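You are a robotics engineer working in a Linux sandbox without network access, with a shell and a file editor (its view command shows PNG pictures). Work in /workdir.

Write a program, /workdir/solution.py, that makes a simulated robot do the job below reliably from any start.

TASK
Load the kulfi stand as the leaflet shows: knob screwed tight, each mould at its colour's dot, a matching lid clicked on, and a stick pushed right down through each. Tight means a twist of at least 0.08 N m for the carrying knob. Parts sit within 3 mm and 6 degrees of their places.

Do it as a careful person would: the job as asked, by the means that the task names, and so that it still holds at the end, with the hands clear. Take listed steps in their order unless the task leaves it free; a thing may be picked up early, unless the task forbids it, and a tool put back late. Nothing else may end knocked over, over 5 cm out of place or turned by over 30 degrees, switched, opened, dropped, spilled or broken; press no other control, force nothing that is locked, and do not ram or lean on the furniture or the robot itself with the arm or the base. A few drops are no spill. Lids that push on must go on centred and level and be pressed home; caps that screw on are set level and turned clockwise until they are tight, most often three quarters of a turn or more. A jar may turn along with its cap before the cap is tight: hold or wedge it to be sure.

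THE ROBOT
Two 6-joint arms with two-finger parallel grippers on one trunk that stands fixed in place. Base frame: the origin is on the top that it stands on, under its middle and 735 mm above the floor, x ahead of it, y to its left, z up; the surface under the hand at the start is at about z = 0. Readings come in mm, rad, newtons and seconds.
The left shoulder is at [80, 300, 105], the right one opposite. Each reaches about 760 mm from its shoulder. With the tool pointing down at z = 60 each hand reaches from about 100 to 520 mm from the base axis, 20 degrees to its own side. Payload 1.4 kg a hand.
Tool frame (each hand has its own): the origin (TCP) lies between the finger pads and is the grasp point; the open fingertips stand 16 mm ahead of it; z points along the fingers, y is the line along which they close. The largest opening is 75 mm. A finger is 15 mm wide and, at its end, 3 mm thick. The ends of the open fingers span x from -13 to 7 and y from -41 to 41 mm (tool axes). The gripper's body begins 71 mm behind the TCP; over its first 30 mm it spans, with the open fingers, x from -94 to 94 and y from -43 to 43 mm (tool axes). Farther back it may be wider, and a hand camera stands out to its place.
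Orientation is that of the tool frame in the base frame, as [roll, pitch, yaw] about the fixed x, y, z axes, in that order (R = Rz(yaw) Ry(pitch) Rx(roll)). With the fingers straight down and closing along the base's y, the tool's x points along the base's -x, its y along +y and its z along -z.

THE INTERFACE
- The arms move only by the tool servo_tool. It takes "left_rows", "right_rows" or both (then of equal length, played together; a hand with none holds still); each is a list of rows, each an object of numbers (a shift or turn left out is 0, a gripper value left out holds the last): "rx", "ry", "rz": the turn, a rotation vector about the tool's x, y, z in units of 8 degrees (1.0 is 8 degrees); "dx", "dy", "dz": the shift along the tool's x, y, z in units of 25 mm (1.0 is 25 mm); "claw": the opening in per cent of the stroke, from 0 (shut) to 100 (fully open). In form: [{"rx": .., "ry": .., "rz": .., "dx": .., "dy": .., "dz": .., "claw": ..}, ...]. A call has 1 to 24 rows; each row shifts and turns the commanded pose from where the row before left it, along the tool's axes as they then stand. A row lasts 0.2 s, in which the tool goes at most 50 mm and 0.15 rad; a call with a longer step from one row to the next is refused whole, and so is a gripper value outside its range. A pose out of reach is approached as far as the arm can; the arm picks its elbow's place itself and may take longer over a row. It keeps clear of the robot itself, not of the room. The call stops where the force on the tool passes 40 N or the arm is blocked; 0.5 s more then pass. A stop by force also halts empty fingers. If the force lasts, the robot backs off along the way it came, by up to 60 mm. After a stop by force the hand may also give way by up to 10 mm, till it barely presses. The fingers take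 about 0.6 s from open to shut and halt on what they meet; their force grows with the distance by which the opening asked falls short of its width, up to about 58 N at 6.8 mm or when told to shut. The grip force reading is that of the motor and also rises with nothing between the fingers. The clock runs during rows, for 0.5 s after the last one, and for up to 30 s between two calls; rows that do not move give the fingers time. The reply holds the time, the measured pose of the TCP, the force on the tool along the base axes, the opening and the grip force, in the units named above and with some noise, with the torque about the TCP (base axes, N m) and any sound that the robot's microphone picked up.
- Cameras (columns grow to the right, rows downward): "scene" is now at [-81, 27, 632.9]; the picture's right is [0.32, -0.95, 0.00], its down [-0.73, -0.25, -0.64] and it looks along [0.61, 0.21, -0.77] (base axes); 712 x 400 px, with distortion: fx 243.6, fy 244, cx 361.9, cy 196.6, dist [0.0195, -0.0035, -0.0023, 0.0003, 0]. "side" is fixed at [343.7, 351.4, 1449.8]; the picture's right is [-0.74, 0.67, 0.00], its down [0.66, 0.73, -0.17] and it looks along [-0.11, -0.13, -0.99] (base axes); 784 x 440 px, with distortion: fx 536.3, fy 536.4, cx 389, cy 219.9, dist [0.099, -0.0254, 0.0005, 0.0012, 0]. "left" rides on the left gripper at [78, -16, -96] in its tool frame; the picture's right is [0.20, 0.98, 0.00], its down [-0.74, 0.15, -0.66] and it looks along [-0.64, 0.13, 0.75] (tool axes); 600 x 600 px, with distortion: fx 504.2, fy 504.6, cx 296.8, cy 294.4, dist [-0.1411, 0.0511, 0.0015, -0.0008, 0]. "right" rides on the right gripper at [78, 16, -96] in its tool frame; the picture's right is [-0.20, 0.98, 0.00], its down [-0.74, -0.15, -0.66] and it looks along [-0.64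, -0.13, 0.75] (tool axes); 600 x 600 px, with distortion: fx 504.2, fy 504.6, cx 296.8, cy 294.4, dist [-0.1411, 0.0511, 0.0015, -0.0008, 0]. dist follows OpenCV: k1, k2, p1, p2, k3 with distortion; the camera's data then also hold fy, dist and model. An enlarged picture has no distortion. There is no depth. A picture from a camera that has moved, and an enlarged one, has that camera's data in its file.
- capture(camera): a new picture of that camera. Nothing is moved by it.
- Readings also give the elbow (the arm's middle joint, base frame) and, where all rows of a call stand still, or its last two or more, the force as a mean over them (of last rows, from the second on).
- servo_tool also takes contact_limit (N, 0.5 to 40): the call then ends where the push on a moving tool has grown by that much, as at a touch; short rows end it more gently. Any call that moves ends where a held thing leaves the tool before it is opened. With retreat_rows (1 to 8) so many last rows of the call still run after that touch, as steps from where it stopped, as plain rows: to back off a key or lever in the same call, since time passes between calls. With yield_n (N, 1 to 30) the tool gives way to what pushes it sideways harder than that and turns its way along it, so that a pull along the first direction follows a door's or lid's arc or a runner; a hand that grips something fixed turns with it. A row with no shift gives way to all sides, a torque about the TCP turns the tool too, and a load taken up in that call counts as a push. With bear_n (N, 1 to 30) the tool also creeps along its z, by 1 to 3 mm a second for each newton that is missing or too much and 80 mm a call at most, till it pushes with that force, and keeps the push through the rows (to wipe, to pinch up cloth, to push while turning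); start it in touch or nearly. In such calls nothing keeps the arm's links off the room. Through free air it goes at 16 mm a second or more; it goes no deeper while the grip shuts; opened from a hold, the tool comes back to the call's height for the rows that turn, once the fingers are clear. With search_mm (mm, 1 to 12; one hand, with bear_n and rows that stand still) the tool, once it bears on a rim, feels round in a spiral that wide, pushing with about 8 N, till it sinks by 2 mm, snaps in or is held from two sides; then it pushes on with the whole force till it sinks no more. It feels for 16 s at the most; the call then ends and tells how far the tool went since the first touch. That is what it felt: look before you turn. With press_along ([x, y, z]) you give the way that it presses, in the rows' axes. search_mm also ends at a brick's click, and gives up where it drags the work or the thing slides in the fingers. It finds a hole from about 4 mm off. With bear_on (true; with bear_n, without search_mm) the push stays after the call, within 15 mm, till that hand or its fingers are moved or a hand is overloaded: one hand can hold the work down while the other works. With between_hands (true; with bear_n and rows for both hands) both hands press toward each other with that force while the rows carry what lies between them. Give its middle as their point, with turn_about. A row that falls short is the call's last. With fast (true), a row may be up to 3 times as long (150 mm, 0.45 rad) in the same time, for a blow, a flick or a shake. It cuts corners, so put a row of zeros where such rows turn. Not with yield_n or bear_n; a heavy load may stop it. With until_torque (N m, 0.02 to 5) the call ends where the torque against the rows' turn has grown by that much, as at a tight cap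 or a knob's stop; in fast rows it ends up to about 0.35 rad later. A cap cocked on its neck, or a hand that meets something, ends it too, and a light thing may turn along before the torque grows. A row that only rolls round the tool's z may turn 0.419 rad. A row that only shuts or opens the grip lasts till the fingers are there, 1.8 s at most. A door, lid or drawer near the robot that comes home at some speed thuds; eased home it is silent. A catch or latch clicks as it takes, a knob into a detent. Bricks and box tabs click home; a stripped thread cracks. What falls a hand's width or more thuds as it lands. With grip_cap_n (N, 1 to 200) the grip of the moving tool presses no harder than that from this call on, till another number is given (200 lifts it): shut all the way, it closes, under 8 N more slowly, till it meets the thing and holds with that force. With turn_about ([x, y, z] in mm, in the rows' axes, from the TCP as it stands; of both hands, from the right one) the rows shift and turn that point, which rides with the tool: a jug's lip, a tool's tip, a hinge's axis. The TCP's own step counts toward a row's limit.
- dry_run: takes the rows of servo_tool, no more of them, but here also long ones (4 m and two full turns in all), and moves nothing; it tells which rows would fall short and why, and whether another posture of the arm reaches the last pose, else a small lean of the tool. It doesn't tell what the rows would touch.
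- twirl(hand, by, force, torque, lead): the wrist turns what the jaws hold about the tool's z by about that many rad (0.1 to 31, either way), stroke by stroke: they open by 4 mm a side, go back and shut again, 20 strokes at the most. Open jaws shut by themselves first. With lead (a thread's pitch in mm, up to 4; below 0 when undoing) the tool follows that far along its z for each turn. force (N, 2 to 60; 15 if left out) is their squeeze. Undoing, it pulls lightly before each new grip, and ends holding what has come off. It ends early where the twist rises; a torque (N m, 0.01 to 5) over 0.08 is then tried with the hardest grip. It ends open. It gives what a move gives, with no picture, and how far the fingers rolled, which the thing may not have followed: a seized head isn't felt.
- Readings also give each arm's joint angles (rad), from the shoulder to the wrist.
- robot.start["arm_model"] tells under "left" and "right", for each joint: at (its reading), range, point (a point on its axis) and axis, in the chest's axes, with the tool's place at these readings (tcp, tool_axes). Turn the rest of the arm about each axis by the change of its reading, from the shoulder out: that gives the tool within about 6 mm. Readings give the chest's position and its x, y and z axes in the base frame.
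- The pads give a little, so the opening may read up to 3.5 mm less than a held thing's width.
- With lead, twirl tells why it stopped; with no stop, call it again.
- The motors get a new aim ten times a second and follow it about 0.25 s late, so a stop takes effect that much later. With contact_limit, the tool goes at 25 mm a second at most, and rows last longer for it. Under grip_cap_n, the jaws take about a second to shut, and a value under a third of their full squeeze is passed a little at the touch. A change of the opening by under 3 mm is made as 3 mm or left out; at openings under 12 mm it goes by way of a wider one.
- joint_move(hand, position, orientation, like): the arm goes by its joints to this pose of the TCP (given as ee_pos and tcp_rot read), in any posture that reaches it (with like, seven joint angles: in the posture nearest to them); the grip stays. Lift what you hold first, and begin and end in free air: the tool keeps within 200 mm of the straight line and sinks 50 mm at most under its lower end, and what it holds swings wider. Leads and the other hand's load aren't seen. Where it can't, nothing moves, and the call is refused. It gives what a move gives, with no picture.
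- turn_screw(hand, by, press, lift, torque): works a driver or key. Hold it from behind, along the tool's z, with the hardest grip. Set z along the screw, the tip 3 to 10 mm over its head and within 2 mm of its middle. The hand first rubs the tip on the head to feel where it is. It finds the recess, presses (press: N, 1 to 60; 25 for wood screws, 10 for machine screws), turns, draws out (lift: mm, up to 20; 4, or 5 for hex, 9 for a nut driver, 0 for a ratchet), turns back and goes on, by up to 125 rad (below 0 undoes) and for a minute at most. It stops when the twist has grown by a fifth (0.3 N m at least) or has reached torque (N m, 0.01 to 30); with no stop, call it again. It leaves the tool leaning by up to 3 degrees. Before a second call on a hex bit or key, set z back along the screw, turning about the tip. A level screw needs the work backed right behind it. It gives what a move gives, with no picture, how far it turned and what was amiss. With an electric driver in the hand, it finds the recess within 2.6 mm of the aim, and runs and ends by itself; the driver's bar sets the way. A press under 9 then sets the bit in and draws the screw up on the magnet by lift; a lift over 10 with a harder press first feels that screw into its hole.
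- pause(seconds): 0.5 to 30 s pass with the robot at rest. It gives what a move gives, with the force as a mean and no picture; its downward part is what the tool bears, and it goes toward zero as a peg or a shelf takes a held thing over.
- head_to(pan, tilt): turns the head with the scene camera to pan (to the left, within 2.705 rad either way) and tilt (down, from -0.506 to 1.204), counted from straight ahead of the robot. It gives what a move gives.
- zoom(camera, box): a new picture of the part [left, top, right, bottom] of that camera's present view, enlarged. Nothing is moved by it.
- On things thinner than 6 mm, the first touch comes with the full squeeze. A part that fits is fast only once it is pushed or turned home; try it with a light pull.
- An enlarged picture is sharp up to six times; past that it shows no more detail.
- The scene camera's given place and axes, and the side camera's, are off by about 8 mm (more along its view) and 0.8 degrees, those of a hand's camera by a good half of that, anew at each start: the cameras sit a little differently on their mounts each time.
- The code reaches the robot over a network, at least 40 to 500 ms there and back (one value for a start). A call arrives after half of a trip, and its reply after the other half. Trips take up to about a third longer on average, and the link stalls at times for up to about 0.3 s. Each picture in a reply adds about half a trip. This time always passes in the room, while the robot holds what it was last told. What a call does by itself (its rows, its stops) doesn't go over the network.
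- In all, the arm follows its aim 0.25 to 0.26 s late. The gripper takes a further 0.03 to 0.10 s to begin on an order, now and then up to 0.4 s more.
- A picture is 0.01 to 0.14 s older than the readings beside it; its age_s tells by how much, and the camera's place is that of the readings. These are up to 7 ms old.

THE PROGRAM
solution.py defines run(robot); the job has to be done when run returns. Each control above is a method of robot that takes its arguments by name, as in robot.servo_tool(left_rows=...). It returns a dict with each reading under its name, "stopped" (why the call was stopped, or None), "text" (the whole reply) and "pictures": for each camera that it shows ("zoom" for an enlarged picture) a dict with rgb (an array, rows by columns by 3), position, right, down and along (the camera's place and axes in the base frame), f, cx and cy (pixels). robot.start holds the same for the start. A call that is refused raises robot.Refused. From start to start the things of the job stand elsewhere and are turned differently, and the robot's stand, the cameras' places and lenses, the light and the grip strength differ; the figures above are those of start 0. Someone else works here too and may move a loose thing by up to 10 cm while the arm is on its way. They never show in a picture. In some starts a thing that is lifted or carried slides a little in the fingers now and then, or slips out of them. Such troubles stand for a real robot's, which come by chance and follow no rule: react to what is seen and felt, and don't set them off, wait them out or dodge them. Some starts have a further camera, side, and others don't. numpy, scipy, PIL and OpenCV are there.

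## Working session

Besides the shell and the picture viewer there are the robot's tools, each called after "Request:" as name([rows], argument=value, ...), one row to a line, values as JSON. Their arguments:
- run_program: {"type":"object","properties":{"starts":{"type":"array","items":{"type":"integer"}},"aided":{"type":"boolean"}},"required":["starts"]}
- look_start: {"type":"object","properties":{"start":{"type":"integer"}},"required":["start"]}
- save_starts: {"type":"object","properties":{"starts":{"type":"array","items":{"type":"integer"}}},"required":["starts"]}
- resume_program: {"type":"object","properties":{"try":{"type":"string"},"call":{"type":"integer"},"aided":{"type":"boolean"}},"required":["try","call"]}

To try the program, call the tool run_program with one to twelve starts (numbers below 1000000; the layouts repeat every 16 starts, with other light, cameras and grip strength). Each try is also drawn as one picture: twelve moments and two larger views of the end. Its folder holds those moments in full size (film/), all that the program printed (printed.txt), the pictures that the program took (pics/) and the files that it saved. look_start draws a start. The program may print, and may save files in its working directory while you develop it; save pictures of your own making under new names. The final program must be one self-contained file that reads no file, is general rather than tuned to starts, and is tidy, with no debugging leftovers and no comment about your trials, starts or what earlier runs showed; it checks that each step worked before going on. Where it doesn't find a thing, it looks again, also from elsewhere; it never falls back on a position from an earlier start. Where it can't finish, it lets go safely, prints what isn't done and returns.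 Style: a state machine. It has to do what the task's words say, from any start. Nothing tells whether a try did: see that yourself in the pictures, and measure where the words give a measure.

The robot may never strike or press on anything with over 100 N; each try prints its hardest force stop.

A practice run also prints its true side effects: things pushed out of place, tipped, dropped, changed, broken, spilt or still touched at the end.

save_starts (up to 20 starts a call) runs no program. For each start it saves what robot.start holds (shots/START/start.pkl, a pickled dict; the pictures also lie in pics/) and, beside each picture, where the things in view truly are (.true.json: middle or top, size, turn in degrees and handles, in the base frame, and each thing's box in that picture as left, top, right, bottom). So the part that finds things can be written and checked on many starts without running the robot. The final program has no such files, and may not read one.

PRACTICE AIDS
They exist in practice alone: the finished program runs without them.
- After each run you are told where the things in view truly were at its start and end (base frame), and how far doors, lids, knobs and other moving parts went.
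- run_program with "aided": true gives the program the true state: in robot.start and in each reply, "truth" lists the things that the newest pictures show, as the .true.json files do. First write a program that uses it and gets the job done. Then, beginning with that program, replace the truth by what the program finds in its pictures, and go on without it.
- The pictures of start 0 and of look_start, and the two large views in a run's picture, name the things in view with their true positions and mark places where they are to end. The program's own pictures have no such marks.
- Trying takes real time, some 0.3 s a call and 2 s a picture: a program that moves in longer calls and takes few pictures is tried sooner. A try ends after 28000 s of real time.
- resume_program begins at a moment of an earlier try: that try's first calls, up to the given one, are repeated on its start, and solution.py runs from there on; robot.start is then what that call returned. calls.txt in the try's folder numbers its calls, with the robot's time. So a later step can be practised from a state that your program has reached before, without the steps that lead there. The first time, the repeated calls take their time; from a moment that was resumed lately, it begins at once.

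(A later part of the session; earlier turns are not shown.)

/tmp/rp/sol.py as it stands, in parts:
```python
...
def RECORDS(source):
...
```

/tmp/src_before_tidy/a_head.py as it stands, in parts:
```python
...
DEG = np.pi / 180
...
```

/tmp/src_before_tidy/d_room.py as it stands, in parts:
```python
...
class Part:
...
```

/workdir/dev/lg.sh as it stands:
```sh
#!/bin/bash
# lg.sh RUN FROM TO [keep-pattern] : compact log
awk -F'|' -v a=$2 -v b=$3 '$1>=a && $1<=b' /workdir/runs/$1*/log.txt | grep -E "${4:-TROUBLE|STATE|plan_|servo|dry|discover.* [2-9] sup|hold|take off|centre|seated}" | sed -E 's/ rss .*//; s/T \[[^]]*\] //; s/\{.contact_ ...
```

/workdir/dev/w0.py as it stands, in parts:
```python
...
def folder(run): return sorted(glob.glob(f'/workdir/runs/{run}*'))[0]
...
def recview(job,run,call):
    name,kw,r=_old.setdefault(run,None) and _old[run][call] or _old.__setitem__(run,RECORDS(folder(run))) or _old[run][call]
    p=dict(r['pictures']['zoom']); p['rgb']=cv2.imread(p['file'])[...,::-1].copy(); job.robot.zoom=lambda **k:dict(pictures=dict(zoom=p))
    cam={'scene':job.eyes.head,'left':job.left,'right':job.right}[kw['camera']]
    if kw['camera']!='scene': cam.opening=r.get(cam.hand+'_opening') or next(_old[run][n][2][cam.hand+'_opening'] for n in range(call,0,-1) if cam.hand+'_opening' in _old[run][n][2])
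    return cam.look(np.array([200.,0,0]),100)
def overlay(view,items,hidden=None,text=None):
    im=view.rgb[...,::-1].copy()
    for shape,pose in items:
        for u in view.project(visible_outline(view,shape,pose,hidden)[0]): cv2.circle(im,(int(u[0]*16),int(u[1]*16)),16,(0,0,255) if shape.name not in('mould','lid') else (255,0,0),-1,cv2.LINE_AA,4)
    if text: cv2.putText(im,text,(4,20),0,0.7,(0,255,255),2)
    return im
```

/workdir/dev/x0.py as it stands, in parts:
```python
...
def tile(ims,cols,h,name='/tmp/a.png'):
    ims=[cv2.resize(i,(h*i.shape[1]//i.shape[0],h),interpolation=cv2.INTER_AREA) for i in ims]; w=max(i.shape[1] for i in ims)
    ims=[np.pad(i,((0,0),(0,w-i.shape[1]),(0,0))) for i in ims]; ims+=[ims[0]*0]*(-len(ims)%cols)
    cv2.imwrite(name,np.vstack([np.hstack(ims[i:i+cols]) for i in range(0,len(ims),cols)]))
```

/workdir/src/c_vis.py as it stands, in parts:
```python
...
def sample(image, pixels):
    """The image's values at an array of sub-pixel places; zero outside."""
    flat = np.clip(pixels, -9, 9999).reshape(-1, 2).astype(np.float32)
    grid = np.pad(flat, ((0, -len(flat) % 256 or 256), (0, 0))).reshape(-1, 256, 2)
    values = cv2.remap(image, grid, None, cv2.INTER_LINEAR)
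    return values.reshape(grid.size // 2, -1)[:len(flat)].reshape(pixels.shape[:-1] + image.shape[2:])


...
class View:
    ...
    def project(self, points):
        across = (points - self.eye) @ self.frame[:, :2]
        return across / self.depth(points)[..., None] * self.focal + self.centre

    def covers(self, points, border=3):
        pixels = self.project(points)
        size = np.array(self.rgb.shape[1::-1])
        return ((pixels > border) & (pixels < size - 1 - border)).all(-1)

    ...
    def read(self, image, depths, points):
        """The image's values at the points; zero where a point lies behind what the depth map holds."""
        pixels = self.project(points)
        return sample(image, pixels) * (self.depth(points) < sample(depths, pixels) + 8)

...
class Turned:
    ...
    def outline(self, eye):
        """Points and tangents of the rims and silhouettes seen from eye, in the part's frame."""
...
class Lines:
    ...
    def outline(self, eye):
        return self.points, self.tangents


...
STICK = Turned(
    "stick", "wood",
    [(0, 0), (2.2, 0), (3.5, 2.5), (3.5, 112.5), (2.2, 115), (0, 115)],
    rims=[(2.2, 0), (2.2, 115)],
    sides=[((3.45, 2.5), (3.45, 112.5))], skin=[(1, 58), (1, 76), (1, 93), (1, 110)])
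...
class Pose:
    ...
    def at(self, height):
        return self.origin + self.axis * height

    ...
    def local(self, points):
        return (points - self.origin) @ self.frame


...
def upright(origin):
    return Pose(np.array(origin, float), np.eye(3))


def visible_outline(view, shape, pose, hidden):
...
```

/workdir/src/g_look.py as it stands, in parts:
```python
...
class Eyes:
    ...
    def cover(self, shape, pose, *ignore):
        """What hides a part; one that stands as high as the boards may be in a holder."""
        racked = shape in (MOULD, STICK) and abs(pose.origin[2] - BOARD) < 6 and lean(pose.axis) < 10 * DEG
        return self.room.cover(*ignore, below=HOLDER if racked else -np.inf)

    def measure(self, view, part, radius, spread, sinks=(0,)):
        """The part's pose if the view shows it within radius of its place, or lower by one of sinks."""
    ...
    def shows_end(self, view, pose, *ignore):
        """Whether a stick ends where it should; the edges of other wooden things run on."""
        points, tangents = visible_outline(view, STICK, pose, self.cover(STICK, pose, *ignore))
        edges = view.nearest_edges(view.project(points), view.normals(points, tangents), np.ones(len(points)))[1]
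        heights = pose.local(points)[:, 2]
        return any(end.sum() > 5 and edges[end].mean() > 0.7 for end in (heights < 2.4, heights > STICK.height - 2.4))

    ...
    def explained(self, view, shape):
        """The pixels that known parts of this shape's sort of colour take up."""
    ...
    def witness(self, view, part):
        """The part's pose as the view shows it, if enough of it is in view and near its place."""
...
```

```bash
cd /workdir && sed -n 160,340p runs/032_start102/log.txt | grep -v "lid\|mould" | cut -c1-140 | head -90; cat dev/x0.py
```

```text
86|131 see stick True sup 0.96 [ 303.28 -339.47   11.72] lean 1.12 d [-0.96 -0.63 -0.11]
86|131 see stick True sup 0.96 [ 304.47 -338.56   11.96] lean 0.89 d [-0.14  0.    0.13]
86|131 see stick True sup 0.96 [ 304.2  -337.94   11.52] lean 0.69 d [-0.5   0.35 -0.31]
86|131 see stick True sup 0.96 [ 304.18 -337.33   11.77] lean 0.76 d [-0.46  1.08 -0.06]
86|131 see stick True sup 0.97 [ 304.63 -338.46   11.85] lean 0.96 d [0.17 0.2  0.02]
86|131 see stick True sup 0.97 [ 306.4  -336.44   11.83] lean 0.81 d [1.68 1.98 0.  ]
86|131 see stick True sup 0.98 [ 306.41 -336.4    11.82] lean 0.81 d [ 1.68  2.01 -0.01]
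86|131 see discover stick 6 sup 0.97 [ 304.59 -338.53   11.83] lean 0.86
86|131 see stick True sup 0.95 [ 282.44 -288.65   12.18] lean 0.92 d [-0.05 -0.25  0.2 ]
86|131 see stick True sup 0.97 [ 283.78 -288.57   12.18] lean 0.63 d [ 0.83 -0.51  0.2 ]
86|131 see stick True sup 0.88 [ 283.25 -288.4    11.55] lean 0.47 d [ 0.2  -0.66 -0.43]
86|131 see stick True sup 0.93 [ 283.18 -287.89   11.94] lean 0.61 d [ 0.11  0.05 -0.04]
86|131 see stick True sup 0.98 [ 283.18 -287.6    12.27] lean 0.81 d [0.52 0.7  0.29]
86|131 see stick True sup 0.94 [ 286.66 -286.09   11.88] lean 0.63 d [ 3.6   1.89 -0.09]
86|131 see stick True sup 0.97 [ 286.69 -286.12   11.91] lean 0.61 d [ 3.66  1.85 -0.06]
86|131 see discover stick 6 sup 0.93 [ 283.01 -287.94   11.98] lean 0.57
86|131 see stick True sup 0.86 [ 163.32 -336.49   12.22] lean 0.5 d [-1.85 -1.58  0.  ]
86|131 see stick True sup 0.96 [ 165.23 -336.75   12.05] lean 0.25 d [-0.47 -1.31 -0.17]
86|131 see stick True sup 0.92 [ 163.56 -336.68   12.79] lean 0.61 d [-1.36 -1.55  0.57]
86|131 see stick True sup 0.95 [ 165.12 -335.34   12.23] lean 0.41 d [ 0.02 -0.09  0.02]
86|131 see stick True sup 0.95 [ 165.15 -335.3    12.21] lean 0.39 d [ 0.03 -0.05 -0.01]
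86|131 see discover stick 4 sup 0.95 [ 165.13 -335.24   12.22] lean 0.38
86|131 see stick True sup 0.94 [ 232.84 -338.91   11.86] lean 0.78 d [-1.08 -0.51 -0.05]
86|131 see stick True sup 0.95 [ 233.86 -338.2    11.7 ] lean 0.69 d [-0.45  0.27 -0.21]
86|131 see stick True sup 0.96 [ 233.9  -337.76   11.99] lean 0.83 d [-0.26  0.83  0.08]
86|131 see stick True sup 0.96 [ 233.95 -338.37   11.91] lean 0.71 d [ 0.01 -0.03  0.  ]
86|131 see stick True sup 0.94 [ 235.84 -336.06   11.7 ] lean 0.32 d [ 1.56  2.03 -0.2 ]
86|131 see stick True sup 0.93 [ 235.82 -336.06   11.69] lean 0.35 d [ 1.55  2.05 -0.21]
86|131 see discover stick 5 sup 0.96 [ 233.94 -338.29   11.91] lean 0.68
86|131 see stick True sup 0.75 [ 212.13 -287.39   12.25] lean 0.81 d [-2.54 -2.31  0.04]
86|131 see stick True sup 0.92 [ 213.26 -288.88   12.31] lean 0.16 d [-2.32 -3.8   0.11]
86|131 see stick True sup 0.9 [ 214.9  -286.58   11.39] lean 0.32 d [-0.9  -1.63 -0.81]
86|131 see stick True sup 0.92 [ 212.87 -287.09   12.43] lean 0.66 d [-1.99 -1.88  0.22]
86|131 see stick True sup 0.89 [ 215.18 -285.     12.3 ] lean 0.32 d [ 0.02 -0.09  0.09]
86|131 see stick True sup 0.9 [ 215.19 -284.9    12.25] lean 0.29 d [-0.01  0.01  0.05]
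86|131 see discover stick 5 sup 0.9 [ 215.22 -284.9    12.2 ] lean 0.27
86|131 see stick True sup 0.62 [ 294.61 -285.04   11.93] lean 0.61 d [-0.92  7.68 -0.07]
86|131 see stick False sup 0.11 [ 293.57 -290.53   12.  ] lean 0.24 d [-1.78  1.43  0.  ]
86|131 see stick False sup 0.03 [ 295.04 -291.99   12.  ] lean 0.1 d [-0.16  0.27 -0.  ]
86|131 see stick True sup 0.75 [ 290.68 -292.03   12.01] lean 0.62 d [-4.42  0.75  0.01]
86|131 see stick True sup 0.7 [ 290.63 -288.57   11.99] lean 0.12 d [-4.74  3.59 -0.01]
86|131 see stick True sup 0.62 [ 293.06 -290.42   12.  ] lean 0.07 d [-2.23  1.7   0.  ]
86|131 see stick False sup 0.16 [ 435.72 -322.77   12.02] lean 0.9 d [-0.2   0.85  0.01]
86|131 see stick False sup 0.26 [ 435.74 -324.26   12.01] lean 1.06 d [-0.58 -0.41 -0.01]
86|131 see stick False sup 0.11 [ 436.   -324.96   11.99] lean 0.96 d [ 0.29 -1.51 -0.02]
86|131 see stick True sup 0.53 [ 434.46 -322.6    12.01] lean 0.96 d [-1.43  0.94  0.  ]
86|131 see stick True sup 0.53 [ 434.48 -322.58   12.02] lean 0.97 d [-1.42  0.95  0.  ]
86|131 see stick False sup 0.47 [ 228.37 -328.33   11.99] lean 0.89 d [ 1.35 -0.17 -0.02]
86|131 see stick False sup 0.13 [ 232.11 -331.2    11.94] lean 0.65 d [ 4.61 -3.78 -0.06]
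86|131 see stick False sup 0.45 [ 231.76 -330.99   12.03] lean 0.55 d [ 3.83 -2.49  0.03]
86|131 see stick True sup 0.93 [ 230.87 -333.71   14.05] lean 1.03 d [ 3.97 -6.06  2.04]
86|131 see stick True sup 0.77 [ 231.86 -331.72   11.98] lean 0.28 d [ 4.26 -3.79 -0.02]
86|131 see stick True sup 0.76 [ 231.91 -331.72   11.97] lean 0.29 d [ 4.31 -3.82 -0.02]
86|131 see stick True sup 0.91 [ 298.99 -334.83   13.82] lean 1.12 d [ 5.75 -6.14  1.87]
86|131 see stick True sup 0.92 [ 297.45 -337.96   14.66] lean 1.72 d [ 4.68 -8.62  2.7 ]
86|131 see stick False sup 0.05 [ 293.7  -329.62   11.95] lean 0.34 d [-0.38 -0.75  0.  ]
86|131 see stick False sup 0.43 [ 295.28 -332.45   11.97] lean 0.82 d [ 1.36 -3.09  0.03]
86|131 see stick True sup 0.91 [ 299.19 -333.79   13.86] lean 0.88 d [ 5.71 -5.01  1.91]
86|131 see stick True sup 0.7 [ 297.89 -329.2    11.93] lean 0.27 d [ 3.75 -0.38 -0.01]
86|131 see stick True sup 0.71 [ 297.88 -329.19   11.93] lean 0.29 d [ 3.74 -0.35 -0.01]
86|131 see stick False sup 0.08 [ 243.87 -345.43   12.  ] lean 0.04 d [-1.23 -0.47 -0.  ]
86|131 see stick False sup 0.47 [ 240.67 -341.55   11.95] lean 0.47 d [-4.77  3.67 -0.05]
86|131 see stick False sup 0.43 [ 243.19 -341.33   11.96] lean 0.58 d [-2.03  4.16 -0.04]
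86|131 see stick True sup 0.75 [ 238.48 -344.98   12.07] lean 0.73 d [-6.    0.38  0.06]
86|131 see stick True sup 0.64 [ 241.01 -340.99   12.  ] lean 0.1 d [-3.99  4.01  0.  ]
86|131 see stick True sup 0.62 [ 241.04 -340.97   12.  ] lean 0.1 d [-3.97  4.03 -0.  ]
86|131 see stick True sup 0.43 [185.86 401.91  44.9 ] lean 88.87 d [0.02 3.87 0.05]
86|131 see stick False sup 0.38 [185.86 402.55  44.93] lean 88.88 d [0.02 4.53 0.08]
86|131 see stick True sup 0.45 [185.86 399.44  44.82] lean 88.88 d [-0.01 -0.55 -0.04]
86|131 see stick True sup 0.52 [185.85 399.26  44.94] lean 88.89 d [-0.   -0.05  0.07]
86|131 see stick True sup 0.42 [185.85 399.25  44.95] lean 88.88 d [-0.    0.    0.09]
86|131 see stick False sup 0.17 [300.54 393.89  47.26] lean 91.14 d [-0.02  1.26  0.13]
86|131 see stick False sup 0.37 [300.81 402.39  47.07] lean 91.12 d [-0.01  4.54 -0.04]
86|131 see stick True sup 0.45 [300.75 395.33  47.07] lean 91.12 d [-0.02 -0.55 -0.04]
86|131 see stick True sup 0.52 [300.8  396.53  47.17] lean 91.11 d [-0.   -0.05  0.07]
86|131 see stick True sup 0.42 [300.8  396.63  47.2 ] lean 91.12 d [-0.    0.    0.09]
86|131 see stick False sup 0.57 [288.03 395.47  46.69] lean 90.74 d [-0.01 -2.57  0.01]
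86|131 see stick True sup 0.45 [288.01 396.03  46.54] lean 90.73 d [-0.01 -0.33 -0.14]
86|131 see stick True sup 0.52 [288.03 396.98  46.71] lean 90.74 d [-0.   -0.01  0.02]
86|131 see stick True sup 0.42 [288.03 397.11  46.74] lean 90.75 d [-0.    0.03  0.05]
86|131 see stick True sup 0.45 [196.76 401.66  46.64] lean 91.07 d [-0.01  3.69  0.06]
86|131 see stick False sup 0.09 [197.   400.87  46.36] lean 91.07 d [ 0.05 -1.84 -0.22]
86|131 see stick True sup 0.45 [196.77 397.91  46.4 ] lean 91.07 d [-0.   -0.48 -0.19]
86|131 see stick True sup 0.51 [196.77 397.96  46.6 ] lean 91.07 d [ 0.   -0.01  0.02]
86|131 see stick True sup 0.42 [196.77 397.99  46.64] lean 91.06 d [0.   0.01 0.07]
86|131 see stick True sup 0.45 [311.74 402.08  44.49] lean 88.93 d [-0.01  3.69  0.06]
86|131 see stick False sup 0.43 [311.76 395.88  44.32] lean 88.93 d [ 0.01 -2.54 -0.12]
86|131 see stick True sup 0.45 [311.75 397.47  44.25] lean 88.93 d [-0.01 -0.48 -0.19]
86|131 see stick True sup 0.51 [311.75 398.38  44.46] lean 88.93 d [ 0.   -0.01  0.02]
86|131 see stick True sup 0.42 [311.75 398.38  44.51] lean 88.94 d [0.   0.01 0.07]
exec(open('/workdir/dev/w0.py').read())
def drilljob(run):
    n=[l.split('|')[0] for l in open(folder(run)+'/log.txt') if 'DRILL snap' in l][0]; return at(run,int(n))
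def mkview(job,d):
    v=View(dict(rgb=cv2.imdecode(d['rgb'],1),f=d['f'],cx=d['c'][0],cy=d['c'][1]),d['eye'],d['frame'],np.ones(3))
    if d['hand']:
        arm=getattr(job,d['hand']); tool=Pose(*arm.chain.forward(d['state']+arm.errors[:6])); lens=arm.lens(arm.errors).origin
        v.hides=lambda p:behind_fingers(tool.local(p),lens,d['opening'])
    return v
def drill(run): return [(int(f[-6:-4]),pickle.load(open(f,'rb'))) for f in sorted(glob.glob(folder(run)+'/drill/*.pkl'))]
def tile(ims,cols,h,name='/tmp/a.png'):
    ims=[cv2.resize(i,(h*i.shape[1]//i.shape[0],h),interpolation=cv2.INTER_AREA) for i in ims]; w=max(i.shape[1] for i in ims)
    ims=[np.pad(i,((0,0),(0,w-i.shape[1]),(0,0))) for i in ims]; ims+=[ims[0]*0]*(-len(ims)%cols)
    cv2.imwrite(name,np.vstack([np.hstack(ims[i:i+cols]) for i in range(0,len(ims),cols)]))
```

```bash
cd /workdir && cat dev/w0.py; sed -n 125,200p src/z_job.py; sed -n 295,345p runs/032_start102/log.txt | grep -v " lid\| mould" | cut -c1-140 | head -40; ls runs/032_start102/snaps | head -20; grep -n "def shows_end" -A14 src/g_look.py
```

```text
# at(run, call): Job restored from a snapshot, with the current src; recview(job, run, call): a recorded view
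import sys,os; sys.path[:0]=['/workdir','/workdir/dev']
import build; exec(compile(build.text(),'sol','exec'))
from mont import mont
os.makedirs('/tmp/w',exist_ok=True); os.chdir('/tmp/w')
def LOG(*a): pass
def folder(run): return sorted(glob.glob(f'/workdir/runs/{run}*'))[0]
def at(run,call):
    D=LOAD(folder(run),call)
    class R: Refused=RuntimeError
    rb=R(); rb.start=D['start']; job=Job(rb); RESTORE(job,D); return job
_old={}
def recview(job,run,call):
    name,kw,r=_old.setdefault(run,None) and _old[run][call] or _old.__setitem__(run,RECORDS(folder(run))) or _old[run][call]
    p=dict(r['pictures']['zoom']); p['rgb']=cv2.imread(p['file'])[...,::-1].copy(); job.robot.zoom=lambda **k:dict(pictures=dict(zoom=p))
    cam={'scene':job.eyes.head,'left':job.left,'right':job.right}[kw['camera']]
    if kw['camera']!='scene': cam.opening=r.get(cam.hand+'_opening') or next(_old[run][n][2][cam.hand+'_opening'] for n in range(call,0,-1) if cam.hand+'_opening' in _old[run][n][2])
    return cam.look(np.array([200.,0,0]),100)
def overlay(view,items,hidden=None,text=None):
    im=view.rgb[...,::-1].copy()
    for shape,pose in items:
        for u in view.project(visible_outline(view,shape,pose,hidden)[0]): cv2.circle(im,(int(u[0]*16),int(u[1]*16)),16,(0,0,255) if shape.name not in('mould','lid') else (255,0,0),-1,cv2.LINE_AA,4)
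    if text: cv2.putText(im,text,(4,20),0,0.7,(0,255,255),2)
    return im
        self.robot.head_to(pan=0.2 * np.sin(2.0 * self.troubles), tilt=1.0)
        head.look(np.array([280.0, 0, 0]), 900)
        for y in (-150, 0, -300, 150):
            room.stand = room.stand or eyes.stand_in(head.look(np.array([280.0, y, DECK]), 420), (280, y), 220)
        view = room.stand and head.look(room.stand.origin, 220)
        pose = view and eyes.stand_in(view, room.stand.origin, 30)
        if not pose:
            room.stand = None
            raise Trouble("the stand is not in sight")
        eyes.calibration.sightings = []
        eyes.calibration.add_stand(view, pose)
        eyes.calibration.solve()
        room.note_fixtures()
        self.album = eyes.overview()
        for shape in (LID, MOULD, KNOB):
            eyes.discover(shape, eyes.resting_leads(self.album, shape, usual=True), self.album, needed=1)
        room.note_fixtures()
        return self.calibrate

    def calibrate(self):
        """Look at the stand from several sides with each hand, and work out the arms' errors."""
        room, eyes = self.room, self.eyes
        for arm, sides in ((self.right, ((0, 15), (-55, 10), (-30, 30), (30, 32), (65, 12), (20, 5))),
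                           (self.left, ((0, 12), (-30, 25), (30, 15)))):
            self.park(arm.other)
            ahead, seen = np.arctan2(*(room.stand.origin - arm.chain.base)[1::-1]), 0
            for side, tilt in sides:
                if eyes.vantage(arm, room.stand.origin, ahead + side * DEG, tilt * DEG):
                    view = arm.look(room.stand.origin + 10 * UP, 200)
                    pose = eyes.stand_in(view, room.stand.origin, 70)
                    if pose:
                        eyes.calibration.add_stand(view, pose)
                        seen += 1
            if seen < len(sides) / 3:
                raise Trouble(f"the {arm.hand} hand does not see the stand")
        eyes.calibration.solve()
        return self.inventory

    def inventory(self):
        """Look at all parts from near by, and refine the calibration with them."""
        room, eyes = self.room, self.eyes
        seen = [(view, part, pose) for view in self.album for part in room.parts
                if eyes.in_sight(view, part) and (pose := eyes.measure(view, part, 10, eyes.resting(part, 10)))]
        for view, part, pose in seen:
            eyes.calibration.add(view, part, pose)
        near = []
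        for arm, shapes, places in (
                (self.left, (LID, MOULD), ((-40, 210, 0), (-15, 270, 25), (-10, 160, -50), (15, 260, -25),
                                           (35, 290, 20), (55, 170, 45), (65, 210, -20), (10, 220, 60),
                                           (-45, 130, -60))),
                (self.right, (KNOB,), ((38, 370, -30), (38, 370, 20), (-10, 190, -45), (-10, 250, 10), (-15, 200, 50),
                                       (-15, 150, 80), (10, 150, -80)))):
            self.park(arm.other)
            for bearing, reach, side in places:
                point = arm.chain.base + heading(bearing * DEG) * reach + UP * 50
                if eyes.vantage(arm, point, (bearing + side) * DEG):
                    eyes.calibration.add_fingers(arm)
                    near.append(arm.look(point, 400))
                    for part in eyes.review(near[-1], shapes, 25):
                        eyes.calibration.add(near[-1], part, part.pose)
                    eyes.calibration.solve()
        eyes.calibration.solve(0.7)
        for view in self.album + near:
            camera, state = view.source
            view.eye, view.frame = camera.camera(state, camera.errors)
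        for view in self.album:
            room.note_table(view)
        DEV['job'], DEV['views'] = self, near + self.album  #dev
        if 'census' in STOP: return None  #dev
        self.hints = eyes.census(near + self.album)
        room.note_fixtures()
        self.calibrated = True
        TRUTH(self)  #dev
        if DROP == 'drill': return DRILL(self)  #dev
        return self.choose if eyes.complete() else self.search

87|164    servo r 8  [249.8, -430.7, 211.3] F [-0.4, 2.0, -1.1] T [0.01, 0.09, -0.09] o 75.1 0.1  
91|164 see stick False sup 0.51 [438.77 145.7   12.01] lean 1.44 d [3.63 1.14 0.  ]
91|164 see stick True sup 0.5 [438.79 145.64  12.01] lean 1.5 d [3.62 1.14 0.  ]
91|164 see stick True sup 0.51 [438.76 145.73  12.01] lean 1.45 d [3.61 1.18 0.  ]
91|164 see stick True sup 0.55 [ 431.13 -320.58   12.02] lean 0.95 d [-0.02  0.06  0.  ]
91|164 see stick True sup 0.56 [ 429.72 -319.67   12.02] lean 0.93 d [-1.41  0.98  0.  ]
91|164 see stick True sup 0.53 [ 443.58 -328.27   12.02] lean 1.04 d [-0.01  0.    0.  ]
91|164 see stick True sup 0.53 [ 443.61 -328.22   12.02] lean 1.02 d [0.04 0.06 0.  ]
91|164 see stick True sup 0.77 [ 281.65 -282.45   12.01] lean 0.18 d [ 2.21 -1.79 -0.  ]
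91|164 see stick True sup 0.77 [ 281.63 -282.33   12.01] lean 0.14 d [ 2.15 -1.68 -0.  ]
91|164 see stick True sup 0.71 [ 144.96 -285.23   12.3 ] lean 0.51 d [-0.01 -0.08  0.07]
91|164 see stick True sup 0.81 [ 145.05 -285.09   12.29] lean 0.43 d [-0.01  0.    0.06]
91|164 see discover stick 1 sup 0.81 [ 145.09 -285.09   12.23] lean 0.4
91|164 see stick True sup 0.57 [ 271.79 -274.82   12.  ] lean 0.07 d [ 2.21 -1.8  -0.  ]
91|164 see stick True sup 0.58 [ 271.84 -274.75   12.  ] lean 0.05 d [ 2.24 -1.75 -0.  ]
91|164 see stick True sup 0.59 [ 292.26 -339.79   51.17] lean 95.33 d [ 0.   -0.08  0.05]
91|164 see stick True sup 0.61 [ 292.25 -339.69   51.15] lean 95.33 d [-0.    0.02  0.03]
91|164 see stick True sup 0.59 [ 177.96 -346.69   40.49] lean 84.67 d [ 0.   -0.08  0.05]
91|164 see stick True sup 0.61 [ 177.96 -346.6    40.46] lean 84.67 d [-0.    0.02  0.03]
91|164 see stick True sup 0.52 [ 307.25 -342.79   46.28] lean 90.13 d [ 0.   -0.07  0.06]
91|164 see stick True sup 0.55 [ 307.25 -342.65   46.24] lean 90.13 d [-0.    0.02  0.03]
91|164 see stick True sup 0.52 [ 192.25 -343.2    46.02] lean 89.87 d [ 0.   -0.07  0.06]
91|164 see stick True sup 0.55 [ 192.25 -343.15   45.98] lean 89.87 d [-0.    0.02  0.03]
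91|164 see stick True sup 0.51 [ 120.08 -266.59   41.03] lean 85.72 d [-0.07 -0.12  0.  ]
91|164 see stick True sup 0.53 [ 120.15 -266.49   41.  ] lean 85.7 d [ 0.  0. -0.]
91|164 see stick True sup 0.51 [ 234.69 -262.47   49.6 ] lean 94.28 d [-0.06 -0.12  0.  ]
91|164 see stick True sup 0.53 [ 234.76 -262.34   49.62] lean 94.3 d [0.01 0.   0.  ]
91|164 see stick True sup 0.77 [ 305.01 -335.07   12.72] lean 4.94 d [ 4.22 -3.67  0.48]
91|164 see stick True sup 0.78 [ 305.09 -335.03   12.72] lean 4.93 d [ 4.28 -3.66  0.49]
91|164 see stick True sup 0.77 [ 285.58 -285.4    12.46] lean 4.98 d [ 2.15 -1.71  0.24]
91|164 see stick True sup 0.77 [ 285.59 -285.29   12.45] lean 4.99 d [ 2.14 -1.62  0.23]
91|164 see stick True sup 0.96 [ 223.95 -292.46   12.06] lean 5.23 d [-4.19  3.88 -0.03]
91|164 see stick True sup 0.97 [ 223.88 -292.51   12.04] lean 5.23 d [-4.21  3.88 -0.04]
91|164 see stick True sup 0.54 [ 349.73 -333.11   42.67] lean 86.43 d [ 0.04 -0.02  0.02]
91|164 see stick True sup 0.54 [ 349.72 -332.99   42.63] lean 86.43 d [ 0.01  0.05 -0.01]
91|164 see stick True sup 0.85 [ 277.25 -279.18   12.49] lean 5.2 d [ 4.47 -3.48  0.07]
91|164 see stick True sup 0.84 [ 276.74 -278.55   12.79] lean 5.32 d [ 4.01 -2.99  0.35]
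91|164 see stick True sup 0.88 [ 298.43 -329.5    12.  ] lean 4.68 d [ 0.01 -0.03  0.03]
91|164 see stick True sup 0.87 [ 298.42 -329.41   11.94] lean 4.65 d [-0.04  0.06 -0.03]
91|164 see stick True sup 0.66 [ 139.23 -278.61   12.22] lean 4.89 d [-0.04 -0.06  0.06]
0.pkl
1005.pkl
1010.pkl
1011.pkl
1023.pkl
1037.pkl
1042.pkl
1043.pkl
1055.pkl
1072.pkl
1077.pkl
1078.pkl
1089.pkl
1101.pkl
1106.pkl
1107.pkl
1110.pkl
1116.pkl
1208.pkl
1210.pkl
185:    def shows_end(self, view, pose, *ignore):
186-        """Whether a stick ends where it should; the edges of other wooden things run on."""
187-        points, tangents = visible_outline(view, STICK, pose, self.cover(STICK, pose, *ignore))
188-        edges = view.nearest_edges(view.project(points), view.normals(points, tangents), np.ones(len(points)))[1]
189-        heights = pose.local(points)[:, 2]
190-        return any(end.sum() > 5 and edges[end].mean() > 0.7 for end in (heights < 2.4, heights > STICK.height - 2.4))
191-
192-    def missing(self, shape):
193-        return COUNTS[shape] - sum(not part.lost for part in self.room.all(shape))
194-
195-    def overview(self):
196-        """Pictures of the whole table from the head."""
197-        return [self.head.look(np.array([270.0, y, 40]), 360) for y in (-330, -110, 110, 340)]
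198-
199-    def explained(self, view, shape):
```

```bash
cd /workdir && sed -n 345,404p src/z_job.py; dev/lg.sh 032_start102 0 135 "STATE|TROUBLE|vantage|hint" ; dev/lg.sh 032_start102 1100 1540 "STATE|TROUBLE|vantage|hint" | head -40; cat dev/views.py
```

```text
        """Get the hands clear, and make sure of what they hold and of the stand."""
        for arm in self.arms:
            self.hands.get_clear(arm)
        for arm in self.arms:
            try:
                if arm.load:
                    self.hands.inspect(arm)
            except Trouble:
                self.park(arm.other)
                self.hands.abandon(arm, self.free_spot())
        for arm in self.arms:
            self.park(arm)
        self.eyes.relocate()
        return self.check

    def search(self):
        """Look for missing parts with the head, and then from near by, at the likeliest places first."""
        eyes, room = self.eyes, self.room
        for arm in self.arms:
            self.park(arm)
        overview = eyes.overview()
        last = [part.pose.world(part.shape.middle) * [1, 1, 0] + 25 * UP for part in room.parts if part.lost]
        tour = [np.array([x, y, 25.0]) for x in (160, 320) for y in range(-450, 481, 155)]
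        kin = [part.pose.origin for part in room.parts if eyes.missing(part.shape) > 0]
        tour.sort(key=lambda place: min((gap(place, other) for other in last or kin), default=0))
        places, visited = self.hints[:3] + eyes.census(overview)[:3] + last + tour, []
        self.hints = []
        while places and not eyes.complete():
            place = places.pop(0)
            if all(gap(place, other) > 30 for other in visited):
                visited.append(place)
                arm = self.right if place[1] < 60 else self.left
                self.park(arm.other)
                ahead = np.arctan2(*(place - arm.chain.base)[1::-1])
                views = [arm.look(place, 300) for side in (-45, 0, 45) if eyes.vantage(arm, place, ahead + side * DEG)]
                places[:0] = eyes.census(views, overview, place)[:1] if views else []
        if not any(part.done for part in room.parts):
            room.note_fixtures()
        TRUTH(self)  #dev
        if not eyes.complete() and self.part is None and self.troubles > 1:
            return self.finish
        return self.choose

    def finish(self):
        """Put down what is held, and draw the hands clear."""
        for arm in self.arms:
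            self.hands.get_clear(arm)
            if arm.load:
                self.hands.abandon(arm, self.free_spot())
            self.park(arm)
        return self.report

    def report(self):
        """Tell what is not done."""
        left = {shape.name: count - sum(part.done for part in self.room.all(shape)) for shape, count in COUNTS.items()}
        undone = ", ".join(f"{count} x {name}" for name, count in left.items() if count)
        print(f"Not done: {undone}." if undone else "The kulfi stand is loaded.")
        return None


0|0 STATE survey
14|11 STATE calibrate
35|55 STATE inventory
86|131 STATE search
1101|1927 STATE choose
1101|1927 STATE push
1106|1938 STATE verify
1107|1938 STATE choose
1107|1938 TROUBLE a stick is missing
1107|1938 STATE recover
1110|1943 STATE check
1116|1952 STATE search
1208|2247 STATE choose
1208|2247 TROUBLE a stick is missing
1208|2247 STATE recover
1210|2264 STATE check
1216|2274 STATE search
1275|2451 STATE choose
1275|2451 STATE fetch
1278|2463 TROUBLE the stick is not seen where it was
1278|2463 STATE recover
1281|2471 STATE check
1287|2480 STATE search
1304|2529 STATE choose
1304|2529 STATE fetch
1307|2541 TROUBLE the stick is not seen where it was
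1307|2541 STATE recover
1310|2549 STATE check
1316|2559 STATE search
1417|2878 STATE choose
1417|2878 TROUBLE a stick is missing
1417|2878 STATE recover
1420|2891 STATE check
1426|2901 STATE search
1535|3274 STATE finish
1537|3288 STATE report
# montage of the zoom pictures of given calls: views.py RUN COLS HEIGHT call...
exec(open('/workdir/dev/w0.py').read())
old=RECORDS(folder(sys.argv[1])); mont([old[int(n)][2]['pictures']['zoom']['file'] for n in sys.argv[4:]],'/tmp/a.png',int(sys.argv[2]),int(sys.argv[3]) or None)
```

```bash
cd /workdir && cat > dev/s1.py <<'E'
exec(open('/workdir/dev/x0.py').read())
run='032_start102'
old=RECORDS(folder(run))
calls=[n for n in list(range(60,135))+list(range(1116,1208)) if old[n][0]=='zoom' and old[n][1]['camera']!='left']
job=at(run,86); P=upright((145.1,-285.1,12.2)); ims=[]
part=Part(STICK,'wood',P)
job2=at(run,1116)
for n in calls:
    j=job if n<1000 else job2
    v=recview(j,run,n)
    if not v.covers(np.array([P.at(60)])).any(): continue
    shown=visible_outline(v,STICK,P,j.eyes.cover(STICK,P))[0]; frac=len(shown)/len(STICK.outline(P.local(v.eye))[0])
    f=j.eyes.measure(v,part,5,(2,1.5,DEG)); w=j.eyes.witness(v,part)
    print(n,old[n][1]['camera'],v.eye.round(),'frac %.2f'%frac,f and (f.origin.round(1),round(f.support,2)),bool(w),w and j.eyes.shows_end(v,w), f and sample(j.eyes.explained(v,STICK),v.project(f.at(np.c_[10:111:10]))[4:]).mean().round(2))
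    ims.append(overlay(v,[(STICK,P)],j.eyes.cover(STICK,P),str(n)))
tile(ims[:20],5,310)
E
python3 dev/s1.py
```

```text
86 right [ 136. -190.  243.] frac 0.72 (array([ 143.5, -286.5,   12.8]), 0.89) True True 0.0
88 scene [-82.  -6. 618.] frac 0.75 (array([ 145.2, -285.4,   12.4]), 0.72) True True 0.0
89 scene [-82.  -6. 618.] frac 0.75 (array([ 145.3, -285.2,   12.4]), 0.81) True True 0.0
123 right [ 126. -196.  245.] frac 0.70 (array([ 143.7, -289.4,   12.3]), 0.9) True False 0.0
1118 scene [-82.  -6. 618.] frac 0.75 (array([ 146.3, -286.2,   12.2]), 0.83) True True 0.0
1119 scene [-82.  -6. 618.] frac 0.75 (array([ 146.3, -286.2,   12.2]), 0.87) True False 0.0
```

View /tmp/a.png

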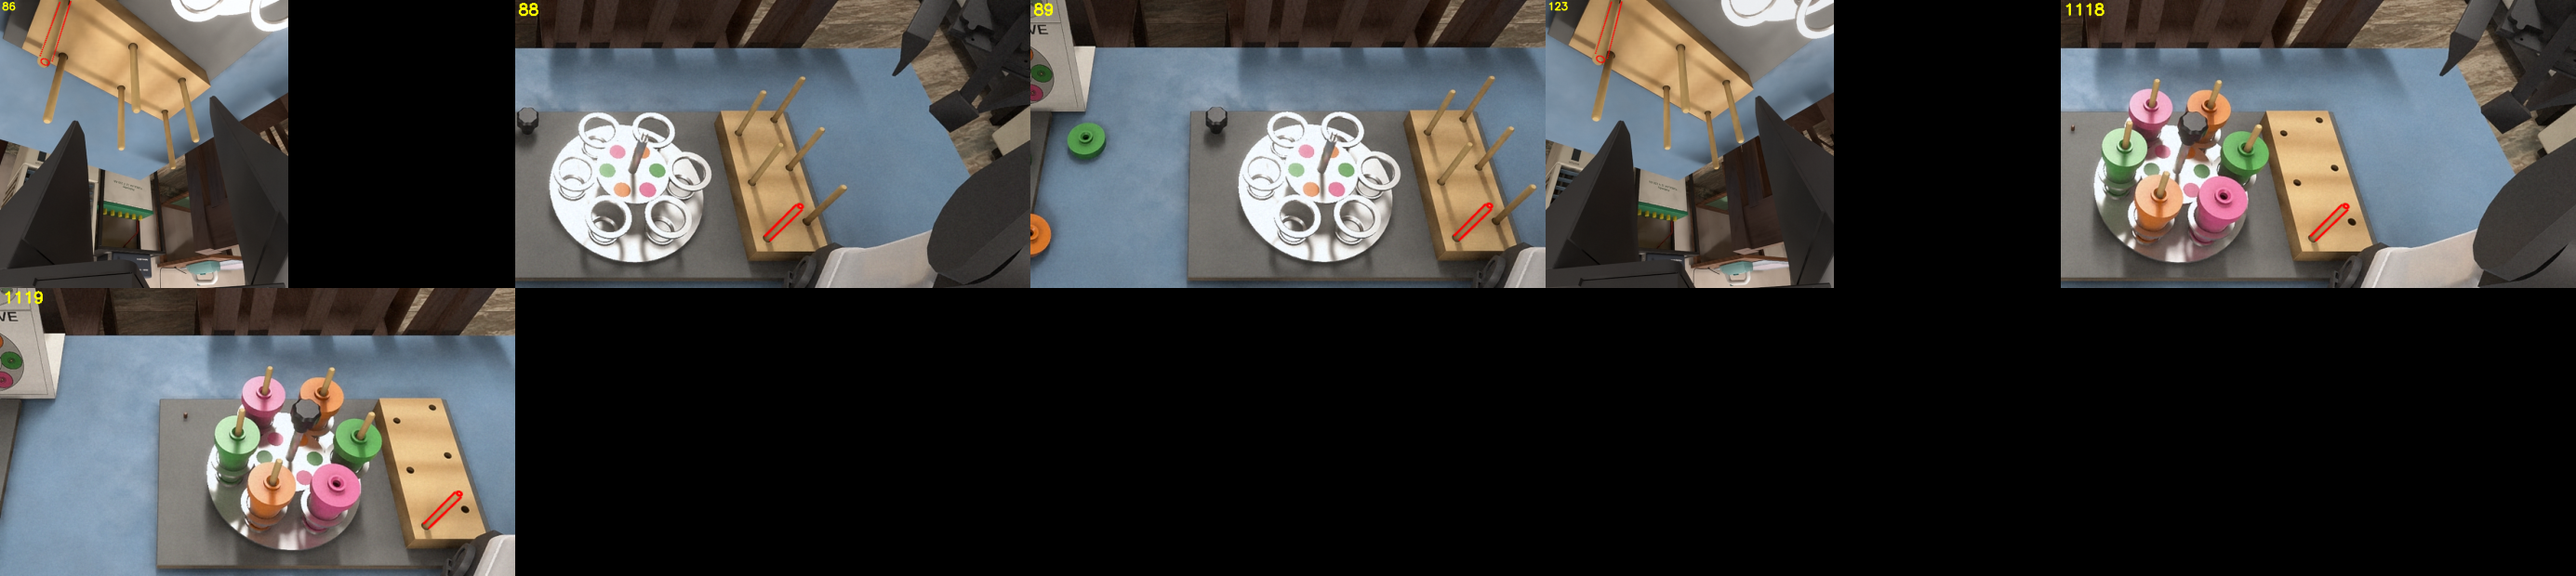

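```bash
cd /workdir && sed -n 30,138p src/c_vis.py; grep -n "^def scan" -A24 src/c_vis.py; sed -n 400,406p src/g_look.py
```

```text
FINGER_Z = [-70, -50, -37, -20, 0, 16]
FINGER_BACK, FINGER_FRONT = [-94, -64, -49, -35, -18.5, -5], [12, 11, 10, 8, 6.5, 6]
FINGER_THICK = [35, 33, 23, 10, 5, 3]


def behind_fingers(points, eye, opening):
    """Which points the fingers hide from eye, all in the tool frame."""
    z = np.arange(-70.0, 18, 3)
    share = (z - eye[2]) / np.maximum(points[..., 2:] - eye[2], 1e-6)
    x = eye[0] + share * (points[..., :1] - eye[0])
    y = np.abs(eye[1] + share * (points[..., 1:2] - eye[1])) - opening / 2
    inside = ((x > np.interp(z, FINGER_Z, FINGER_BACK) - 2) & (x < np.interp(z, FINGER_Z, FINGER_FRONT) + 2)
              & ((y > 0) | (z < -69)) & (y < np.interp(z, FINGER_Z, FINGER_THICK) + 2))
    return (inside & (share < 0.97)).any(-1)


class View:
    """An undistorted picture with its camera's pose, its edges and its colours."""

    def __init__(self, picture, eye, frame, balance, hides=None):
        self.rgb = np.ascontiguousarray(picture["rgb"])
        self.focal, self.centre = picture["f"], np.array([picture["cx"], picture["cy"]])
        self.eye, self.frame, self.hides = eye, frame, hides
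        self.balance, self.masks, self.coarse = balance, {}, {}
        self.edges = (edge_field(self.tones(), 1.0) * 32).astype(np.int16)

    def tones(self):
        return np.sqrt(self.rgb.astype(np.float32) * 255)

    def depth(self, points):
        return np.maximum((points - self.eye) @ self.frame[:, 2], 1.0)

    def project(self, points):
        across = (points - self.eye) @ self.frame[:, :2]
        return across / self.depth(points)[..., None] * self.focal + self.centre

    def covers(self, points, border=3):
        pixels = self.project(points)
        size = np.array(self.rgb.shape[1::-1])
        return ((pixels > border) & (pixels < size - 1 - border)).all(-1)

    def shows(self, points):
        """Which points are in the picture and not behind the fingers."""
        seen = self.covers(points)
        return seen if self.hides is None else seen & ~self.hides(points)

    def normals(self, points, tangents):
        along = self.project(points + 0.05 * tangents) - self.project(points)
        return unit(along[..., ::-1] * [1, -1] + 1e-12)

    def mask(self, colour):
        """How well each pixel has this colour, from 0 to 1."""
        if colour.endswith("any"):
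            return np.max([self.mask(colour.replace("any", name)) for name in FLAVOURS], 0)
        if colour not in self.masks:
            smooth = cv2.GaussianBlur(self.rgb, (0, 0), 1.0).astype(np.float32) / 255
            smooth *= self.balance.astype(np.float32) ** (1 - np.minimum.reduce(cv2.split(smooth))[..., None] ** 4)
            hue, saturation, value = cv2.split(cv2.cvtColor(smooth, cv2.COLOR_RGB2HSV))
            masks = {"black": np.clip((0.42 - value) / 0.12, 0, 1) * (saturation * value < 0.09)}
            for name, (middle, width, palest, darkest) in TINTS.items():
                off = np.abs(np.abs(np.abs(hue - middle) - 180) - 180)
                vivid = np.clip((saturation - palest) / 0.12, 0, 1) * (value > darkest)
                masks[name] = np.clip((width - off) / 6, 0, 1) * vivid
            self.masks = {name: (mask * 255).astype(np.uint8) for name, mask in masks.items()}
        return self.masks[colour] / np.float32(255)

    def paint(self, colour, points):
        return sample(self.mask(colour), self.project(points))

    def depth_map(self, cells, solid, step):
        """For each pixel the depth of the nearest solid one among cells step mm apart; zero at the fingers."""
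        covered = self.covers(cells)
        cells, depths = cells[covered], np.full(self.rgb.shape[:2], 1e4, np.float32)
        column, row = self.project(cells).astype(int).T
        np.minimum.at(depths, (row, column), np.where(solid[covered], self.depth(cells), 1e4) * self.shows(cells))
        size = 1 + int(step * self.focal / self.depth(cells).mean())
        return cv2.erode(depths, np.ones((size, size)))

    def read(self, image, depths, points):
        """The image's values at the points; zero where a point lies behind what the depth map holds."""
        pixels = self.project(points)
        return sample(image, pixels) * (self.depth(points) < sample(depths, pixels) + 8)

    def rough_edges(self, points, normals, grain):
        """Edge evidence from 0 to 1 for outlines that may be off by about grain mm."""
        level = max(0, int(round(2 * np.log2(grain * self.focal / self.depth(points).mean()))))
        shrink = 2 ** (-level / 2)
        if level not in self.coarse:
            small = cv2.resize(self.tones(), None, fx=shrink, fy=shrink, interpolation=cv2.INTER_AREA)
            field = edge_field(small, 0.8)
            self.coarse[level] = field / (np.linalg.norm(field, axis=2, keepdims=True) + 4)
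        field = sample(self.coarse[level], (self.project(points) + 0.5) * shrink - 0.5)
        return (field * doubled(normals)).sum(-1)

    def nearest_edges(self, pixels, normals, reach):
        """For each outline point the offset along its normal to the likeliest edge, and a weight."""
        steps = np.arange(-np.ceil(reach.max(initial=1)) - 2, np.ceil(reach.max(initial=1)) + 3)
        field = sample(self.edges, pixels[:, None] + normals[:, None] * steps[:, None]) / 32
        strength = (field * doubled(normals)[:, None]).sum(-1)
        before, middle, after = strength[:, :-2], strength[:, 1:-1], strength[:, 2:]
        peak = (middle >= before) & (middle > after) & (middle > 1.5)
        offset = steps[1:-1] + 0.5 * (before - after) / np.minimum(before - 2 * middle + after, -1e-6)
        nearness = np.exp(-0.5 * (offset / reach[:, None]) ** 2) * (np.abs(offset) < 1.5 * reach[:, None])
        merit = np.where(peak, middle / (np.abs(middle) + 6) * nearness, 0)
        best = np.arange(len(pixels)), merit.argmax(1)
        found = merit[best] > 0
        return np.where(found, offset[best], 0), found * np.clip((middle[best] - 1) / 4, 0, 1)


430:def scan(view, mask, shape, frame, places, hidden):
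431-    """A rough score from 0 to 1 for the shape with these axes and its origin at each place on the mask."""
432-    scores = np.zeros(len(places))
433-    skin = shape.skin @ frame.T
434-    likely = np.flatnonzero(sample(mask, view.project(places[:, None] + skin[::5])).max(1) > 0.3)
435-    likely = likely[sample(mask, view.project(places[likely, None] + skin)).mean(1) > 0.4]
436-    tiles = np.unique((places[likely, :2] - places[:, :2].min(0)) // 40, axis=0, return_inverse=True)[1]
437-    for tile in np.unique(tiles):
438-        members = likely[tiles.ravel() == tile]
439-        middle = Pose(places[members].mean(0), frame)
440-        points, tangents = visible_outline(view, shape, middle, hidden)
441-        if len(points) < 30:
442-            continue
443-        shifted = points + (places[members] - middle.origin)[:, None]
444-        evidence = view.rough_edges(shifted, view.normals(points, tangents), 1.2)
445-        scores[members] = evidence.sum(1) / (len(points) + 20)
446-    return scores
447-
448-
449-def find_stand(view, centre, radius):
450-    """The stand's pose from its coloured dots, or None."""
451-    places = grid_around(np.array([centre[0], centre[1], DECK]), radius, 4.0)
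452-    best, guess = 0.0, None
453-    for yaw in np.arange(0, np.pi, 8 * DEG):
454-        frame = turn(UP * yaw)
        blind = arm.sight(tcp[able], frames[able], point + 25 * UP, [STAND]) < 3
        arm.travel(q[able[np.argmin(cost[able] + 60 * blind)]], None if arm.load else arm.STROKE)
        return True
```

```bash
cd /workdir && cat src/d_room.py
```

```text
# ---------------------------------------------------------------- the room

@dataclass(eq=False)
class Part:
    shape: Turned
    colour: str
    pose: Pose
    ring: int = None        # the ring that it stands in or over
    done: bool = False      # fitted and checked
    lost: bool = False      # not where it was last seen
    home: bool = False      # felt or heard to go home
    setbacks: int = 0       # how often a step with it has failed

    def lose(self):
        self.ring, self.done, self.lost, self.home = None, False, True, False

    def __str__(self):
        return f"{self.colour} {self.shape.name}" if self.colour in FLAVOURS else self.shape.name


@dataclass(eq=False)
class Box:
    low: np.ndarray
    high: np.ndarray


class Room:
    """What is known of the table: the stand, the parts, and what else the hands must keep off."""

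    CELL = 2.0
    CORNER = np.array([0.0, -560.0])

    def __init__(self):
        self.stand = None
        self.parts = []
        self.holders = []       # the mould rack and the stick block
        self.leaflet = np.inf, 0.0      # x of its foot, y of its near end
        self.basket = np.inf    # y of its near rim
        self.bare = np.zeros((280, 610), bool)

    def all(self, shape):
        return [part for part in self.parts if part.shape is shape]

    def in_ring(self, shape, ring):
        return next((part for part in self.all(shape) if part.ring == ring), None)

    def seat(self, shape, ring):
        """Where a part of this shape belongs."""
        if shape is KNOB:
            return Pose(self.stand.at(KNOB_SEAT - DECK), self.stand.frame)
        if shape is MOULD:
            return Pose(self.stand.world(STAND.rings[ring] + UP * (MOULD_SEAT - DECK)), self.stand.frame)
        if shape is LID:
            top, depth = self.in_ring(MOULD, ring).pose.at(MOULD.height), MOULD.height - LID_SEAT
        else:
            top, depth = self.in_ring(LID, ring).pose.at(LID.height), LID_SEAT + LID.height - STICK_SEAT
        return Pose(top - self.stand.axis * depth, self.stand.frame)

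    def offset(self, part):
        """How far the top of a fitted part is aside of its place and above it, and how far it leans."""
        seat = self.seat(part.shape, part.ring)
        x, y, z = seat.local(part.pose.at(part.shape.height))
        return np.hypot(x, y), z - part.shape.height, lean(part.pose.axis @ seat.frame)

    def sits(self, part, leeway=0.0):
        """Whether a fitted part is down in its place, as far as a picture can tell; its seat centres it."""
        aside, above, leaning = self.offset(part)
        return aside < 4.5 + leeway and -4 - leeway < above < 2.6 + leeway and leaning < (5 + leeway) * DEG

    def shift_stand(self, common, own=()):
        """Move the stand and what is fitted in it by a common rigid motion, or each by its own."""
        def moved(thing, pose):
            move = own[thing] if thing in own else common
            return carried(pose, move.origin, move.frame)

        self.stand = moved(STAND, self.stand)
        for part in self.parts:
            if part.done:
                part.pose = moved(part, part.pose)

    def cells(self):
        x, y = np.indices(self.bare.shape) * self.CELL + self.CORNER[:, None, None]
        return np.dstack([x, y, 0 * x])

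    def note_table(self, view):
        """Mark where the view shows the bare table top."""
        blue = view.paint("table", self.cells()) > 0.6
        self.bare |= cv2.erode(blue.astype(np.uint8), np.ones((3, 3), np.uint8)) > 0

    def elbow_room(self, points):
        """How far the bare table top reaches round each point; parts that rest on it don't count."""
        bare, cells = self.bare.copy(), self.cells()
        for part in self.parts:
            if part.pose.world(part.shape.hull)[:, 2].min() < BOARD / 2 and not part.lost:
                bare |= np.linalg.norm(cells - part.pose.world(part.shape.middle), axis=-1) < 34
        reach = cv2.distanceTransform(bare.astype(np.uint8), cv2.DIST_L2, 5) * self.CELL
        return sample(reach, (points[..., 1::-1] - self.CORNER[::-1]) / self.CELL)

    def note_fixtures(self):
        """Place the holders round their parts, the leaflet behind them and the basket beside them."""
        self.holders = []
        for shape, rim in ((MOULD, [33, 33, 0]), (STICK, [23, 24, 0])):
            feet = [p.pose.origin * [1, 1, 0] for p in self.all(shape) if lean(p.pose.axis) < 10 * DEG]
            feet = [foot for foot in feet if gap(foot, np.median(feet, 0)) < 130]
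            if feet:
                self.holders.append(Box(np.min(feet, 0) - rim, np.max(feet, 0) + rim + UP * HOLDER))
                if shape is MOULD and len(feet) > 3:
                    self.basket = np.max(feet, 0)[1] + 70
        places = np.array([p.pose.origin for p in self.all(MOULD) + self.all(LID)] + [np.zeros(3)])
        self.leaflet = max(places[:, 0].max() + 35, self.stand.origin[0] + 123), self.stand.origin[1] + 285

    def distance(self, points, ignore=(), beyond=40.0):
        """How far the points are from the nearest thing on the table; at most beyond."""
        flat = points.reshape(-1, 3)
        nearest = np.full(len(flat), beyond)
        things = [(part.shape, part.pose) for part in self.parts if part not in ignore and not part.lost]
        top = max([POST_TOP] + [pose.at(shape.height)[2] for shape, pose in things])
        low = np.flatnonzero(flat[:, 2] < top + 10 + beyond)
        x, y, z = flat[low].T
        for shape, pose in things + [(STAND, self.stand)] * (self.stand is not None and STAND not in ignore):
            ends, reach = np.array([pose.origin, pose.at(shape.height)]), shape.radius + beyond
            (x0, y0, _), (x1, y1, z1) = ends.min(0) - reach, ends.max(0) + reach
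            near = low[(x > x0) & (x < x1) & (y > y0) & (y < y1) & (z < z1)]
            nearest[near] = np.minimum(nearest[near], shape.distance(*pose.local(flat[near]).T))
        for box in self.holders:
            if box not in ignore:
                nearest[low] = np.minimum(nearest[low], np.maximum(box.low - flat[low], flat[low] - box.high).max(1))
        return nearest.reshape(points.shape[:-1])

    def fence(self, points):
        """How far the points are from the leaflet, the basket, the trunk and the table's far side."""
        x, y, z = np.moveaxis(points, -1, 0)
        foot, end = self.leaflet
        leaflet = np.maximum(np.maximum((foot + 0.27 * z - x) * 0.96, end - y), z - 300)
        return np.min([leaflet, np.maximum(self.basket - y, z - 100), np.hypot(x, y) - 55, foot + 170 - x], 0)

    def cover(self, *ignore, below=-np.inf):
        """A test for points that are too low, or that things other than the ignored ones hide."""
        def hidden(points, eye):
            rays = points[:, None] + unit(eye - points)[:, None] * np.arange(1.0, 170, 4.5)[:, None]
            return (self.distance(rays, ignore, 0.0) < -0.7).any(1) | (points[:, 2] < below)
        return hidden
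```

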